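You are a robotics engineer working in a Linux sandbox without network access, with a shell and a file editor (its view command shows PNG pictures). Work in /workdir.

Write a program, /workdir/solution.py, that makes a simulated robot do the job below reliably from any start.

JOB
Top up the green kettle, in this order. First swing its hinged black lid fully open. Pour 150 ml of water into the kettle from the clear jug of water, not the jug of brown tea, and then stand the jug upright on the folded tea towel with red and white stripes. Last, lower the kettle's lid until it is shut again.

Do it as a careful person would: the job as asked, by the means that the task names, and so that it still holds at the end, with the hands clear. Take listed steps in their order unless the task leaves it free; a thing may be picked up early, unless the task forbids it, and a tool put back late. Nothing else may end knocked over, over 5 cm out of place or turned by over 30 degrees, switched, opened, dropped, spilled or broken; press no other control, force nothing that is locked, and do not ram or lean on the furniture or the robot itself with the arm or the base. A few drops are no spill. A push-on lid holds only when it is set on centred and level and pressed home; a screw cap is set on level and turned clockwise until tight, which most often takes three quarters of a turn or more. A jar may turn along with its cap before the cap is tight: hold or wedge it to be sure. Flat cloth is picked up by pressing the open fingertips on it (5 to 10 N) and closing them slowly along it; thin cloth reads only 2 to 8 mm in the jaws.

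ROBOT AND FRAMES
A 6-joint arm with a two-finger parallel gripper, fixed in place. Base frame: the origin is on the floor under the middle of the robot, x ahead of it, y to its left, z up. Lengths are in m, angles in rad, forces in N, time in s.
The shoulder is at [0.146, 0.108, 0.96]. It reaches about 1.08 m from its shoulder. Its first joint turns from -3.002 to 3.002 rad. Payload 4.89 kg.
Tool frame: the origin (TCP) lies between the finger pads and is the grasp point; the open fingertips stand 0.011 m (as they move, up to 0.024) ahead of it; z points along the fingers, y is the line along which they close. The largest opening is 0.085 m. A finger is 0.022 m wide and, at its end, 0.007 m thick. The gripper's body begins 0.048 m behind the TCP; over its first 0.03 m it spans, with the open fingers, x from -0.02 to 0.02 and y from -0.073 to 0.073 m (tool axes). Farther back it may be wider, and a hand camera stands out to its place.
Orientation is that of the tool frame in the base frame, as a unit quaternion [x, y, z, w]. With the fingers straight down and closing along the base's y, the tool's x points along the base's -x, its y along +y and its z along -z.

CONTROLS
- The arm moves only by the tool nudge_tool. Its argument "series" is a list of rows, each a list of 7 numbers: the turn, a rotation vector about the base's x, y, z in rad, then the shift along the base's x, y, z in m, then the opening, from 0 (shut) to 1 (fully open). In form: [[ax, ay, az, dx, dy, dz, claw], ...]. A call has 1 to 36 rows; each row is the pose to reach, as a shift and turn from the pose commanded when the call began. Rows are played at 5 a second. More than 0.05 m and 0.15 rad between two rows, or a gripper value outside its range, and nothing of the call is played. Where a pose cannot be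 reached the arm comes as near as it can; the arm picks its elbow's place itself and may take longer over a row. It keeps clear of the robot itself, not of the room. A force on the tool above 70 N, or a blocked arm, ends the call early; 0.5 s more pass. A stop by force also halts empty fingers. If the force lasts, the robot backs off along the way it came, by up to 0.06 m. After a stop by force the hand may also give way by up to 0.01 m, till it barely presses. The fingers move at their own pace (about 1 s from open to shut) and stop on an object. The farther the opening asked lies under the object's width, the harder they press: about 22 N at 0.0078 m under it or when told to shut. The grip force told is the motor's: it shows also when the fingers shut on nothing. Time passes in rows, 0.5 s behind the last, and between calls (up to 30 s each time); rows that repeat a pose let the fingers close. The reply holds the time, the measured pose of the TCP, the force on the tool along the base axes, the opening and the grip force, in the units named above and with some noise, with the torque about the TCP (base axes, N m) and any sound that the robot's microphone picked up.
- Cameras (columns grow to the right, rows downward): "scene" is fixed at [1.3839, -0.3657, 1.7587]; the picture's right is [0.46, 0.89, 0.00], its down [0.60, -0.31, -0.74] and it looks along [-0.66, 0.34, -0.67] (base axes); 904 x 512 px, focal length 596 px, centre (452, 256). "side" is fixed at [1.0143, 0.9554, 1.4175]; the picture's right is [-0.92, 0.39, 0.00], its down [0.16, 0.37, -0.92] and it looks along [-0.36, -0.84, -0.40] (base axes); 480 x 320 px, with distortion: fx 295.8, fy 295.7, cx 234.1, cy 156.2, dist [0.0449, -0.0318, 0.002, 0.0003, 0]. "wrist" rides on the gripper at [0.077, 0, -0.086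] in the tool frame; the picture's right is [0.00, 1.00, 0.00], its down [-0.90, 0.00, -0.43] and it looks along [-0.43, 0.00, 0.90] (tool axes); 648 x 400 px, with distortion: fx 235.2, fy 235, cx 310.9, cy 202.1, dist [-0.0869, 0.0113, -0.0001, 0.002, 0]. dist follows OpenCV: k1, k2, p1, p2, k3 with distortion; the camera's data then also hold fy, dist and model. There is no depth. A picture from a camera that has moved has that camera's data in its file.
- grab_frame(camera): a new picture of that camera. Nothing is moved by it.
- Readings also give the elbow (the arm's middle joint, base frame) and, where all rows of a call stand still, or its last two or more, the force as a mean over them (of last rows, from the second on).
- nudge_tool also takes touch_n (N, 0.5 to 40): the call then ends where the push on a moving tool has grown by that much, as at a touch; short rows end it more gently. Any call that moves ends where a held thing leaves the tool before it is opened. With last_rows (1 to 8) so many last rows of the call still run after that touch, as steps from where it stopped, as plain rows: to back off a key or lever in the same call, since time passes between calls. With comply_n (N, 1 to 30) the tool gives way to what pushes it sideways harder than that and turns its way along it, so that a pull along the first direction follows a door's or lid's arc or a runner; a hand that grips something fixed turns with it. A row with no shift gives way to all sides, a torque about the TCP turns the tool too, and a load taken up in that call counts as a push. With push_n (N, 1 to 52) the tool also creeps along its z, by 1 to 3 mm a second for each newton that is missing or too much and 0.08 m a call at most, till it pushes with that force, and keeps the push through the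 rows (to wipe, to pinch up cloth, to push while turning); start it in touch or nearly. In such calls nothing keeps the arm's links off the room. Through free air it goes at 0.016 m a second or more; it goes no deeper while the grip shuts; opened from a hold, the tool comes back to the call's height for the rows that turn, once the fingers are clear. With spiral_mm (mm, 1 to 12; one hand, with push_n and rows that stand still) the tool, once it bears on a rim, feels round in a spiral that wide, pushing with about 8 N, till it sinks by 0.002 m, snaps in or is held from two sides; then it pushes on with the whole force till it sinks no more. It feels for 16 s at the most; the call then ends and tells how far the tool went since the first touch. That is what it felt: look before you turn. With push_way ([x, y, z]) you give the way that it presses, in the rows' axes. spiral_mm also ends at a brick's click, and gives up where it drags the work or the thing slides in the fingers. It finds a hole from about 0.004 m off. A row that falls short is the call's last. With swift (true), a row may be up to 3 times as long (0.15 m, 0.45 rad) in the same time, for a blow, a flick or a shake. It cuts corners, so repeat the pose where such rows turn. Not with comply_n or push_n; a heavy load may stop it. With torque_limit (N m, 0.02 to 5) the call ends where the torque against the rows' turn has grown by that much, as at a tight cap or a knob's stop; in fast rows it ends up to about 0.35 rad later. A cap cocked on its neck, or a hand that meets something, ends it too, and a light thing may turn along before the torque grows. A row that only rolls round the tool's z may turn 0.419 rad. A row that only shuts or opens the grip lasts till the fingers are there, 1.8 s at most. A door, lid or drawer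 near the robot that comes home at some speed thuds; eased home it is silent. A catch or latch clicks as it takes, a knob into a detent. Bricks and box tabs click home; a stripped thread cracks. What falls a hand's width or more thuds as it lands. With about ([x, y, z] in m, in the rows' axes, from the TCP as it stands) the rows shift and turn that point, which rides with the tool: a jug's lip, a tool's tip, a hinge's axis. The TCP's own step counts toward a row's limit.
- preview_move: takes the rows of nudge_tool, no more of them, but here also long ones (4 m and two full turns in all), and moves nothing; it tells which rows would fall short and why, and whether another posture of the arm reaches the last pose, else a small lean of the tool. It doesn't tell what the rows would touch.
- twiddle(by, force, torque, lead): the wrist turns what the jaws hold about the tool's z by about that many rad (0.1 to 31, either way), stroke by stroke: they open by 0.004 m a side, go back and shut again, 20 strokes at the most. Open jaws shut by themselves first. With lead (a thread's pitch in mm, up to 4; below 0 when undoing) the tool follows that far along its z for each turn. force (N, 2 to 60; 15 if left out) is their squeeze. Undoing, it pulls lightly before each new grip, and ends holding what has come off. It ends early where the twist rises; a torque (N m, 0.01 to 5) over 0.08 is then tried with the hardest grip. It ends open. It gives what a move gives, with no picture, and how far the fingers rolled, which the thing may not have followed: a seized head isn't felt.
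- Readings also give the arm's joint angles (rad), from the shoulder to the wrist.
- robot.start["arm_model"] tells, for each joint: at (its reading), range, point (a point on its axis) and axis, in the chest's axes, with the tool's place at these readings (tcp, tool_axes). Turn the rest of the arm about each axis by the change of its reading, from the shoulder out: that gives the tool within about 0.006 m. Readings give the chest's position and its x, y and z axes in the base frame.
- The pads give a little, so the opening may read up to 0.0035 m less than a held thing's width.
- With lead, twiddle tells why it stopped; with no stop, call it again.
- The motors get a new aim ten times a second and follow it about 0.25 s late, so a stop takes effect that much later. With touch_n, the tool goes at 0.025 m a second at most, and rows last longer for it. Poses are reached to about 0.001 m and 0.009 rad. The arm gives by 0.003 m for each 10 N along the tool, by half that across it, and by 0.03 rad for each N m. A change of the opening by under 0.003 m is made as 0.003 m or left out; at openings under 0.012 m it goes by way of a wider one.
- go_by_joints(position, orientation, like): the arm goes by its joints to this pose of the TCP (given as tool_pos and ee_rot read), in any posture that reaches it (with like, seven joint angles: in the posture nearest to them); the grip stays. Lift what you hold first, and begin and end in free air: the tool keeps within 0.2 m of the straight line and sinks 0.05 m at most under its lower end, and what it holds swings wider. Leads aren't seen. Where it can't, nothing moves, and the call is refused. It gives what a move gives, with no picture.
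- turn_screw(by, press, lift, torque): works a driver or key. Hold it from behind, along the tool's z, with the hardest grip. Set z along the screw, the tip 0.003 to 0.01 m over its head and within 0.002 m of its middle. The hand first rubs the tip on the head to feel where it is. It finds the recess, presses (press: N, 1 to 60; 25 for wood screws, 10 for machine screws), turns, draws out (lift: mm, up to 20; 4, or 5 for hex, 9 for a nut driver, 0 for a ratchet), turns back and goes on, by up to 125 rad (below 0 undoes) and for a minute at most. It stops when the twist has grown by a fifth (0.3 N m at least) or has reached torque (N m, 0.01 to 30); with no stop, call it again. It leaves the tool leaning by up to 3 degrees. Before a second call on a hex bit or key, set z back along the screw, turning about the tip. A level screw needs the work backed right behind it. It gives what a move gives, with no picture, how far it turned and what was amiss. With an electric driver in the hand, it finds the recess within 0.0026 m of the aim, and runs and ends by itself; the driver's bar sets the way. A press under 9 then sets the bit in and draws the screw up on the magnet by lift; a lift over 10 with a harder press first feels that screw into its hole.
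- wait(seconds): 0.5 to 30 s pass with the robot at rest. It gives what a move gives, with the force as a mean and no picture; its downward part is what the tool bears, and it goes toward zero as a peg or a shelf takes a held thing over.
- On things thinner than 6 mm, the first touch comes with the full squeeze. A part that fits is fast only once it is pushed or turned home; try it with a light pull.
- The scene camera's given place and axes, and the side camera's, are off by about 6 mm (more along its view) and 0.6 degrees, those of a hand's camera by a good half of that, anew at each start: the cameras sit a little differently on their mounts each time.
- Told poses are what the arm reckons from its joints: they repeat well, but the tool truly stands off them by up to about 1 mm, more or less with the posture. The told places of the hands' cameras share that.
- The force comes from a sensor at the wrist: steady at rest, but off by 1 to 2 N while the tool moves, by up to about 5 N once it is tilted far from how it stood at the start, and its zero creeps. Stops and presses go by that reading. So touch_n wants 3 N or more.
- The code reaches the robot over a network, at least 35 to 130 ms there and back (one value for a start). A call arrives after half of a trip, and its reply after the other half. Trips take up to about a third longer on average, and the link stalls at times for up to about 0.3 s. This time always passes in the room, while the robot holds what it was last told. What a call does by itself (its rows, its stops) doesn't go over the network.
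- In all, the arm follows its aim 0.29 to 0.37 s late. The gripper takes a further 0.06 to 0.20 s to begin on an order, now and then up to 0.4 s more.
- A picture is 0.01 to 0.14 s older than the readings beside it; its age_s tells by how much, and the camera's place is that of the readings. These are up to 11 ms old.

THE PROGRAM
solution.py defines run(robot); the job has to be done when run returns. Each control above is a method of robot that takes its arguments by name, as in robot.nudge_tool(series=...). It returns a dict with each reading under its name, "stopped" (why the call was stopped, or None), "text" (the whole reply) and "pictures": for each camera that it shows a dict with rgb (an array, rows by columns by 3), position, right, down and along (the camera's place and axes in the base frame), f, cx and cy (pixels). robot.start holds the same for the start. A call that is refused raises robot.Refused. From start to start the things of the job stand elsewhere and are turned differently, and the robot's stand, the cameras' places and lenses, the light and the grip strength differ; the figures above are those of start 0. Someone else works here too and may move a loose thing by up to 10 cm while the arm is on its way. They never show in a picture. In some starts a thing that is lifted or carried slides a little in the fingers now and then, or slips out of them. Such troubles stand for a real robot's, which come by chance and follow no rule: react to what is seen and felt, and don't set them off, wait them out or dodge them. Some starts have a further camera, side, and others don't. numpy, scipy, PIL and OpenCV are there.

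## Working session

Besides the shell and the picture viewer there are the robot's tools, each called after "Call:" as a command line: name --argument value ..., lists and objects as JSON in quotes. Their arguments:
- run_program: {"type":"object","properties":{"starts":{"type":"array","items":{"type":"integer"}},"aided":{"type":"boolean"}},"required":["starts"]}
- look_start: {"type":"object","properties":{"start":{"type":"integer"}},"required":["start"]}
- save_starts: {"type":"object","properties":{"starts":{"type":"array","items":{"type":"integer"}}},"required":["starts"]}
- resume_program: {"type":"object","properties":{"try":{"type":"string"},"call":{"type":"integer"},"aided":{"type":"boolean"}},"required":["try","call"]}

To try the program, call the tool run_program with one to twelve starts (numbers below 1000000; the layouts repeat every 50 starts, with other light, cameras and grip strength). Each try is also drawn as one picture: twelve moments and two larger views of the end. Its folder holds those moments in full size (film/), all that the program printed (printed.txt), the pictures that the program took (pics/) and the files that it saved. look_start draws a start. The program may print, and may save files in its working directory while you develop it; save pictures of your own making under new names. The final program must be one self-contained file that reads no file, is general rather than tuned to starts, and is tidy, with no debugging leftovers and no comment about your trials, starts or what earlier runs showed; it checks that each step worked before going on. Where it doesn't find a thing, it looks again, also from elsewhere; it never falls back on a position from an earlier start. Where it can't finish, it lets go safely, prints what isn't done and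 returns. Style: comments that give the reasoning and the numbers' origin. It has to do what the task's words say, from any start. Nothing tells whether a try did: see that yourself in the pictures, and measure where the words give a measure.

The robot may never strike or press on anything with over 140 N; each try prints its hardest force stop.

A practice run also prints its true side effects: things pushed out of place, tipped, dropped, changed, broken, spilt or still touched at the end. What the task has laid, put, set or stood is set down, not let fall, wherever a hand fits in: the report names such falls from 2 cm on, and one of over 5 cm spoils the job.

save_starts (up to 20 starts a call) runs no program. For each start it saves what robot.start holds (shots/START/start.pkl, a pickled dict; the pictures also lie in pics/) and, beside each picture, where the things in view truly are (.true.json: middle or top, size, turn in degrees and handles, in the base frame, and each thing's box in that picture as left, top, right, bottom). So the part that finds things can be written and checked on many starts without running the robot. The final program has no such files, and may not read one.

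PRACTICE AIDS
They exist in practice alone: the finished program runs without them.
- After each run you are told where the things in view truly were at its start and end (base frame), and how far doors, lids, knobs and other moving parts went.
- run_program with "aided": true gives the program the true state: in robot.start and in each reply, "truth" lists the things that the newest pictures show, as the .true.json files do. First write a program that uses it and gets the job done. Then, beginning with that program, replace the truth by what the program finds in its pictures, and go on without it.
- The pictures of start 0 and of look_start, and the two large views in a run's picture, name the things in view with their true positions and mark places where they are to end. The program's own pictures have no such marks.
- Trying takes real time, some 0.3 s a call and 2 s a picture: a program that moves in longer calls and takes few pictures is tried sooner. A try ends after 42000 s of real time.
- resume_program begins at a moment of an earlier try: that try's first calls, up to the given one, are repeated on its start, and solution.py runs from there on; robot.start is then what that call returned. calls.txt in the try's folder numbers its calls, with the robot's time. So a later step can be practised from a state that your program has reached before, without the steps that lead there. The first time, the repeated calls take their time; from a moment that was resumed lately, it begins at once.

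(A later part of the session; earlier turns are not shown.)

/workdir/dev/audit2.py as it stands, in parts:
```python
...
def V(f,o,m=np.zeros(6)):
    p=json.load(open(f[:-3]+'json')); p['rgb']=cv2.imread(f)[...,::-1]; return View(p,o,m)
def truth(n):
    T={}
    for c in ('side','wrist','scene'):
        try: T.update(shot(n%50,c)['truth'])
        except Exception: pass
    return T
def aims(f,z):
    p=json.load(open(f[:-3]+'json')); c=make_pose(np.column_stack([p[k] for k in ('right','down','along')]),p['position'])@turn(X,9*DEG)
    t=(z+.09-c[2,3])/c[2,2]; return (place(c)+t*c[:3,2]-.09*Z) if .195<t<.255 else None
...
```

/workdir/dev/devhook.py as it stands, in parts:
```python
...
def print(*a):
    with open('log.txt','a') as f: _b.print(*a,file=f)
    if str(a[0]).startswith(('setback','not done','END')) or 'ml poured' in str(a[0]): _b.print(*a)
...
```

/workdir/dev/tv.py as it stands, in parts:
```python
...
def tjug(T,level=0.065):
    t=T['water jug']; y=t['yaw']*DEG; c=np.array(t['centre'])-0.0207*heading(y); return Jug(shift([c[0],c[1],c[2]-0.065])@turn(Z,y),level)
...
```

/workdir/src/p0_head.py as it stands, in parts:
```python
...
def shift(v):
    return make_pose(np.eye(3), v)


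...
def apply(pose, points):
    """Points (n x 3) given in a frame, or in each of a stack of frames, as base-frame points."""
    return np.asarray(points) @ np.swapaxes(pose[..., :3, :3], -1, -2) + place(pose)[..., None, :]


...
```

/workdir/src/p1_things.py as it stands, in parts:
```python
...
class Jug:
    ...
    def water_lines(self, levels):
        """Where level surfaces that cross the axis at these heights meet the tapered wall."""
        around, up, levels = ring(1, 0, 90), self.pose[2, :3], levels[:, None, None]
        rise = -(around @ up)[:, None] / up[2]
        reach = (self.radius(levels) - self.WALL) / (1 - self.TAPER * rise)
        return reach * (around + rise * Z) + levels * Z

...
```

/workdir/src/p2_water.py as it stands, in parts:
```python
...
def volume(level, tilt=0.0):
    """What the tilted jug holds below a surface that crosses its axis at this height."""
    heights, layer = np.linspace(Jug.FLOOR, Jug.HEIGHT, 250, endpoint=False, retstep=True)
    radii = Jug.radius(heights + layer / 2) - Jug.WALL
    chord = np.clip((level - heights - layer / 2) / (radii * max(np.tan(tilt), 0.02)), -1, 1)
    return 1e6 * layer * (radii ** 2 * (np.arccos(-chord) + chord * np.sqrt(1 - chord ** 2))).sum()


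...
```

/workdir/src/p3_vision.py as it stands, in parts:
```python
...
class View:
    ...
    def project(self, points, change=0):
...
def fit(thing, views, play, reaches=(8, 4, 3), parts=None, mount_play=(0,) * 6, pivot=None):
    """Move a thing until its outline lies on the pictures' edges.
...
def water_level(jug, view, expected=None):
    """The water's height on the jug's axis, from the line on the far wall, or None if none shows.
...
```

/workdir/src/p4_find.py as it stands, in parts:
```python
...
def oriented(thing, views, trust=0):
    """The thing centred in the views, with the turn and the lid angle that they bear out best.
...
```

View /workdir/v/ends.png

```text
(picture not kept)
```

View /workdir/v/ends46.png

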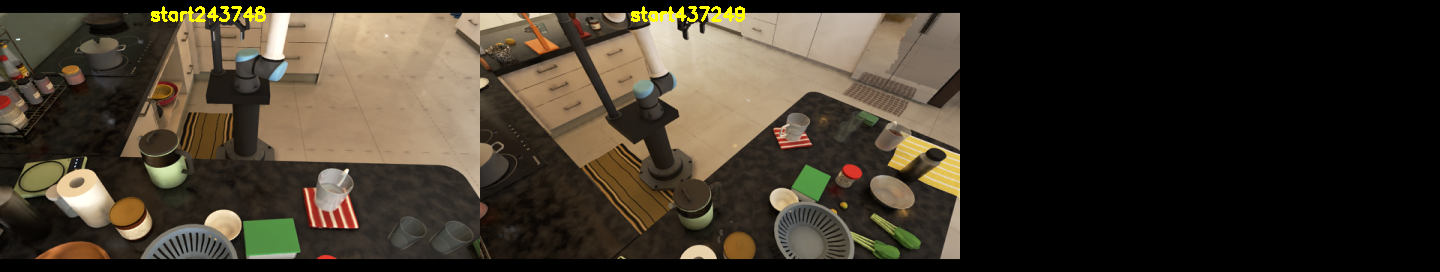

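```bash
cd /workdir && cmp solution.py runs/046_start437249/solution.py && cmp solution.py solution_040.py && echo "unchanged"; grep -nE "open\(|imread|np\.load|pickle|truth|imwrite|\.save" solution.py; grep -niE "trial|start [0-9]|run [0-9]|earlier run|debug|todo" solution.py; python -m pyflakes solution.py 2>/dev/null; awk 'length>100' solution.py | wc -l; grep -l setback runs/04[2-6]_*/printed.txt
```

```text
unchanged
0
```

```bash
cd /workdir && ls runs/045_start327591/pics | grep wrist.png | tr '\n' ' '; python - <<'E'
import cv2, numpy as np, glob
fs=sorted(glob.glob('runs/045_start327591/pics/*_wrist.png'))
n=[int(f.split('/')[-1][:3]) for f in fs]
before=[f for f,k in zip(fs,n) if k<172][-4:-2]
after=[f for f,k in zip(fs,n) if k>189][:2]
print(before,after)
ims=[cv2.resize(cv2.imread(f)[50:270,170:470],None,fx=2.5,fy=2.5,interpolation=cv2.INTER_CUBIC) for f in before+after]
cv2.imwrite('v/a.png',np.vstack([np.hstack(ims[:2]),np.hstack(ims[2:])]))
E
cat dev/audit2.py
```

```text
000_wrist.png 003_wrist.png 007_wrist.png 013_wrist.png 018_wrist.png 020_wrist.png 026_wrist.png 028_wrist.png 034_wrist.png 037_wrist.png 043_wrist.png 047_wrist.png 054_wrist.png 060_wrist.png 063_wrist.png 069_wrist.png 072_wrist.png 078_wrist.png 081_wrist.png 089_wrist.png 096_wrist.png 098_wrist.png 104_wrist.png 109_wrist.png 114_wrist.png 118_wrist.png 125_wrist.png 131_wrist.png 134_wrist.png 139_wrist.png 143_wrist.png 148_wrist.png 151_wrist.png 156_wrist.png 161_wrist.png 166_wrist.png 170_wrist.png 172_wrist.png 174_wrist.png 178_wrist.png 180_wrist.png 184_wrist.png 185_wrist.png 189_wrist.png 200_wrist.png 203_wrist.png 207_wrist.png 212_wrist.png 214_wrist.png 219_wrist.png 222_wrist.png 227_wrist.png 230_wrist.png 240_wrist.png 246_wrist.png 248_wrist.png 253_wrist.png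 255_wrist.png ['runs/045_start327591/pics/156_wrist.png', 'runs/045_start327591/pics/161_wrist.png'] ['runs/045_start327591/pics/200_wrist.png', 'runs/045_start327591/pics/203_wrist.png']
import os; os.environ['OMP_NUM_THREADS']=os.environ['OPENBLAS_NUM_THREADS']='1'
from tv import *
import json
cv2.setNumThreads(1)
s0=pickle.load(open('/workdir/shots/3/start.pkl','rb'))
CAM=np.linalg.inv(make_pose(Rotation.from_quat(s0['ee_rot']).as_matrix(),s0['tool_pos']))@View(s0['pictures']['wrist']).told
def V(f,o,m=np.zeros(6)):
    p=json.load(open(f[:-3]+'json')); p['rgb']=cv2.imread(f)[...,::-1]; return View(p,o,m)
def truth(n):
    T={}
    for c in ('side','wrist','scene'):
        try: T.update(shot(n%50,c)['truth'])
        except Exception: pass
    return T
def aims(f,z):
    p=json.load(open(f[:-3]+'json')); c=make_pose(np.column_stack([p[k] for k in ('right','down','along')]),p['position'])@turn(X,9*DEG)
    t=(z+.09-c[2,3])/c[2,2]; return (place(c)+t*c[:3,2]-.09*Z) if .195<t<.255 else None
def mid(a): return np.mean(a) if np.ptp(a)<15 else min(a)
def audit(d,show=None):
    n=int(d.split('start')[-1]); calls=[l.split()[-1] for l in open(d+'/calls.txt')]
    pics=[f for f in sorted(glob.glob(d+'/pics/*.png')) if '/000_' not in f]
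    g=[i for i,c in enumerate(calls) if c=='grab_frame']
    if len(g)!=len(pics): return print(n,'pics?',len(g),len(pics))
    W=[(f,calls[i-1]!='wait') for f,i in zip(pics,g) if 'wrist' in f]
    ih=[i for i,(f,h) in enumerate(W) if h]; J=tjug(truth(n))
    if not ih: return print(n,'never held')
    wide=[i for i in range(ih[0]-2) if (a:=aims(W[i][0],.87)) is not None and length(a-place(J.pose))<.12][-2:]
    pre=[V(W[i][0],.085) for i in wide]+[V(W[i][0],.036) for i in (ih[0]-2,ih[0]-1)]
    mv=length(aims(W[wide[-1]][0],.87)-place(J.pose))>.03
    if mv: J=find(Jug,pre[:2])
    j0=fit(J,pre,[.005,.005,.0005,0,0,.05,0] if mv else [.001,.001,.0005,0,0,.02,0],(12,8,4,3),mount_play=np.repeat([.005,.006],3)); m=pre[0].mount
    pi=[i for i in range(ih[-1]+1,len(W)) if aims(W[i][0],.887) is not None][:2]; post=[V(W[i][0],.085,m) for i in pi]; b=[]
    if post:
        j1=fit(oriented(Jug(shift(aims(W[pi[0]][0],.887))),post),post,[.01,.01,.003,.01,.01,.05,0],(8,4,3)); b=[volume(l) for v in post if (l:=water_level(j1,v))]
    a=[volume(l) for v in pre[:-2] if (l:=water_level(j0,v))]
    held=None; bs=[]
    for i in ih:
        if i-1 not in ih and held is not None: bs.append('| regrip'); break
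        v=V(W[i][0],.005,m); tool=v.told@np.linalg.inv(CAM)
        if held is None: held=h0=np.linalg.inv(tool)@j0.pose
        j,sh=fit_in_hand(Jug(tool@held),v,place(tool@shift(TIP/2*Z))); hh=np.linalg.inv(tool)@j.pose
        if sh>.55: held=hh
        l=tilt_of(j.pose)<10*DEG and water_level(j,v)
        bs.append(f'{os.path.basename(W[i][0])[:3]}:{sh*100:.0f}%{bite_of(hh)*1e3:.0f}/{length(turn_between(h0,hh))/DEG:.0f}°'+(f'{volume(l,tilt_of(j.pose)):.0f}' if l else '')+('!!' if sh<.66 else '')+(f'<{(length((o:=local(hh,TIP/2*Z))[:2])-Jug.radius(o[2])+.0015)*1e3:.1f},{turn_between(h0,hh)[0]*np.sign(place(hh)[1])/DEG:.1f}>' if os.environ.get('OFF') else ''))
        if show is not None: show.append((n,W[i][0],sh,j,v))
    pr=[l.split()[0] for l in open(d+'/printed.txt') if 'ml poured' in l]
    print(n,'MOVED' if mv else '',np.round(a),np.round(b),'diff %.0f'%(mid(a)-mid(b) if b and a else np.nan),*pr,*bs,flush=True)
if __name__=='__main__':
  for run in sys.argv[1:]:
    for d in sorted(glob.glob(f'/workdir/runs/{run}'+('' if '_' in run else '_start*')),key=lambda s:int(s.split('start')[-1])):
        try: audit(d)
        except Exception as e: print(d,'ERR',repr(e))
```

View /workdir/v/a.png

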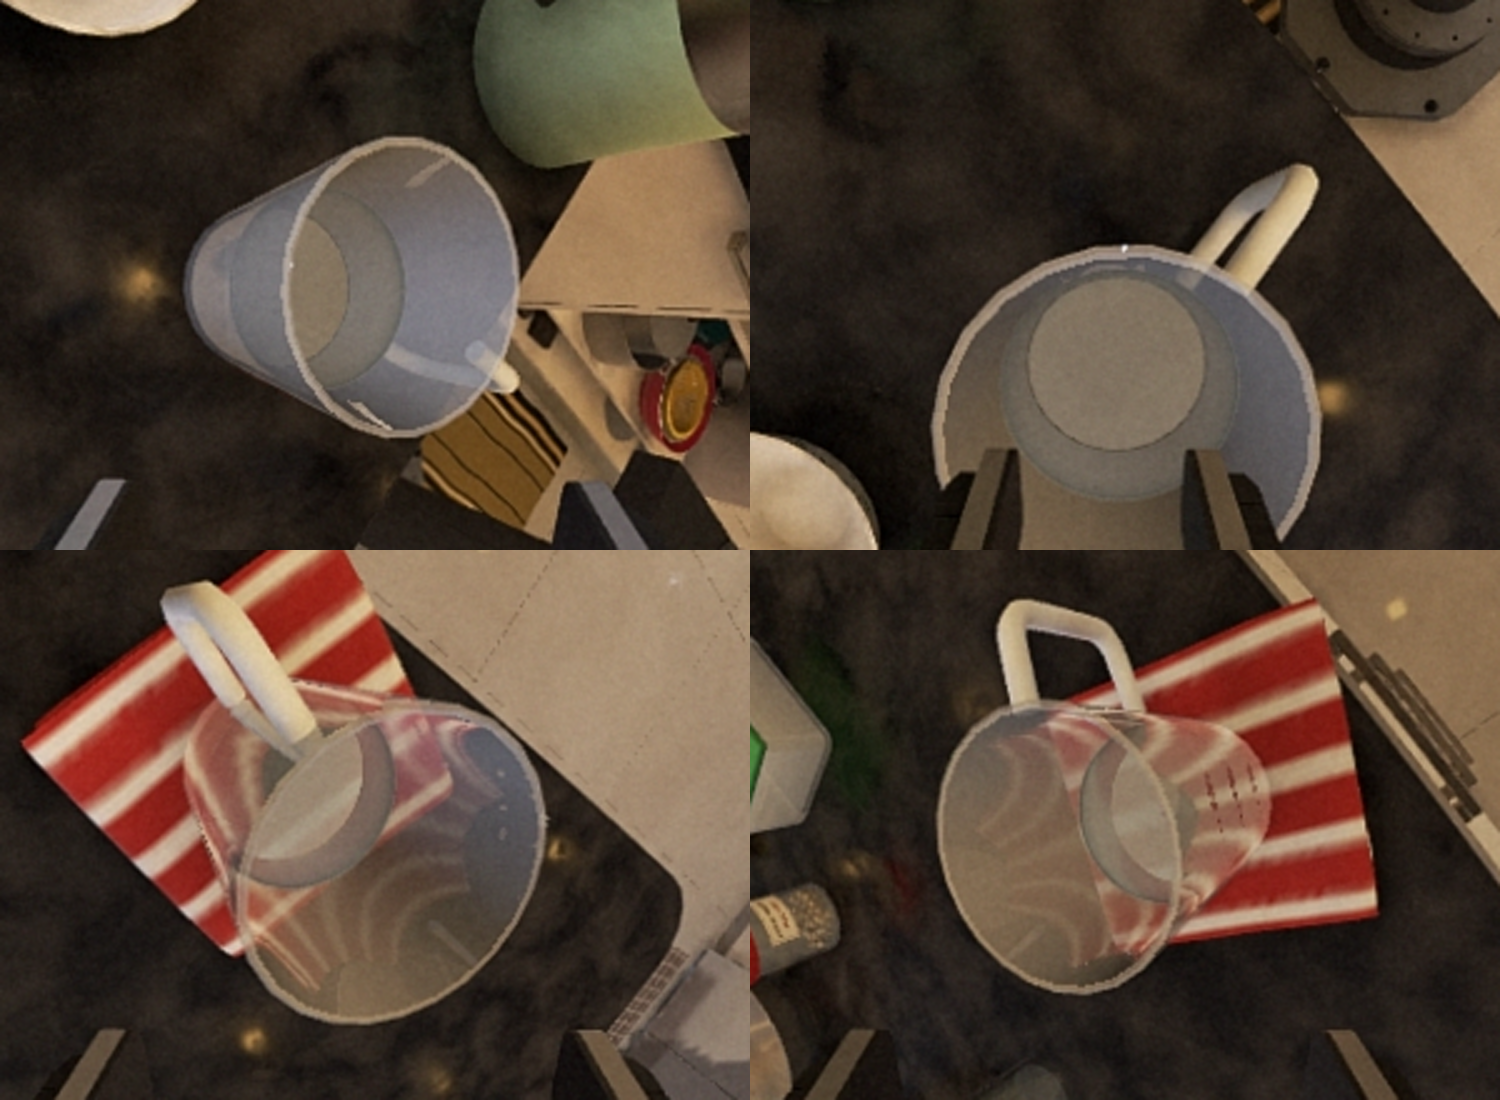

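```bash
cd /workdir/dev && cat > chk.py <<'E'
from audit2 import *
d='/workdir/runs/045_start327591/pics/'
J=tjug(truth(327591))
pre=[V(d+f'{k}_wrist.png',.085) for k in (151,156)]+[V(d+f'{k}_wrist.png',.036) for k in (166,170)]
j0=fit(J,pre,[.001,.001,.0005,0,0,.02,0],(12,8,4,3),mount_play=np.repeat([.005,.006],3)); m=pre[0].mount
post=[V(d+f'{k}_wrist.png',.085,m) for k in (200,203)]
j1=fit(oriented(Jug(shift(aims(d+'200_wrist.png',.887))),post),post,[.01,.01,.003,.01,.01,.05,0],(8,4,3))
ls=[water_level(j1,v) for v in post]; print([volume(l) for l in ls])
out=[]
for v,k in zip(post,(200,203)):
    im=cv2.resize(cv2.imread(d+f'{k}_wrist.png')[50:270,170:470],None,fx=2.5,fy=2.5,interpolation=cv2.INTER_CUBIC)
    for l,c in zip(ls,[(255,0,0),(0,255,0)]):
        for p in v.project(apply(j1.pose,j1.water_lines(np.array([l]))[0]))[::3]:
            cv2.circle(im,tuple(np.round((p+.5-[170,50])*2.5-.5).astype(int).tolist()),2,c,-1)
    out.append(im)
cv2.imwrite('/workdir/v/a.png',np.hstack(out))
E
python chk.py
```

```text
[np.float64(47.51190743205528), np.float64(203.96175707018386)]
```

View /workdir/v/a.png

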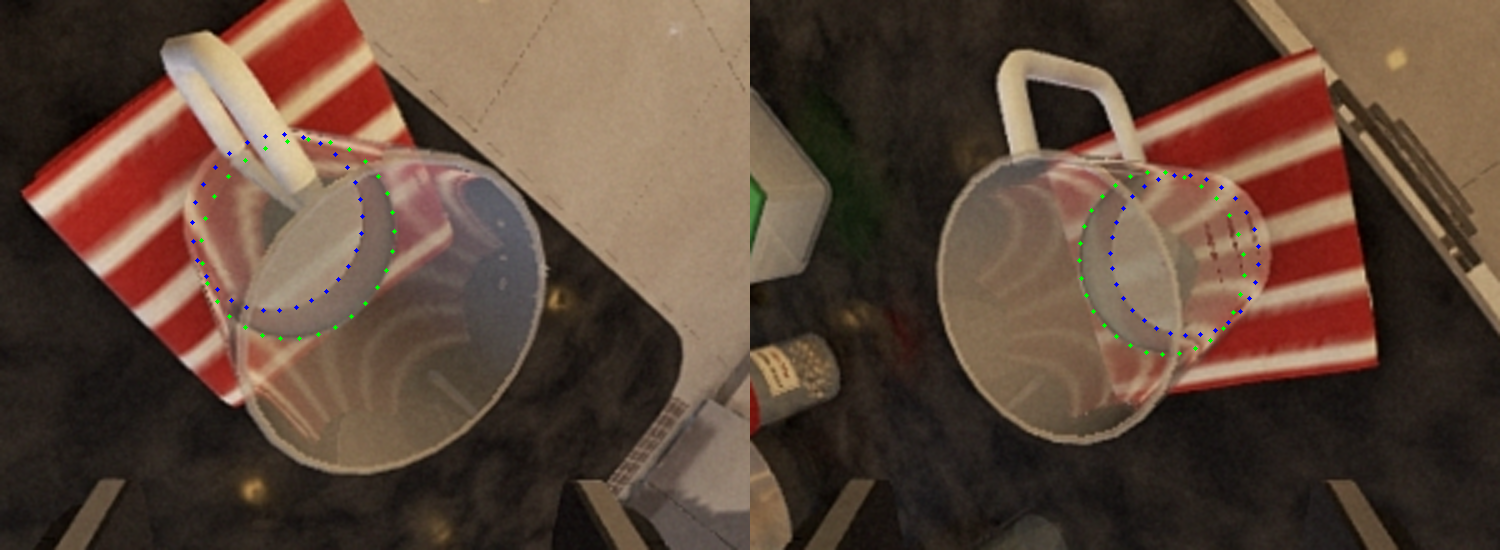

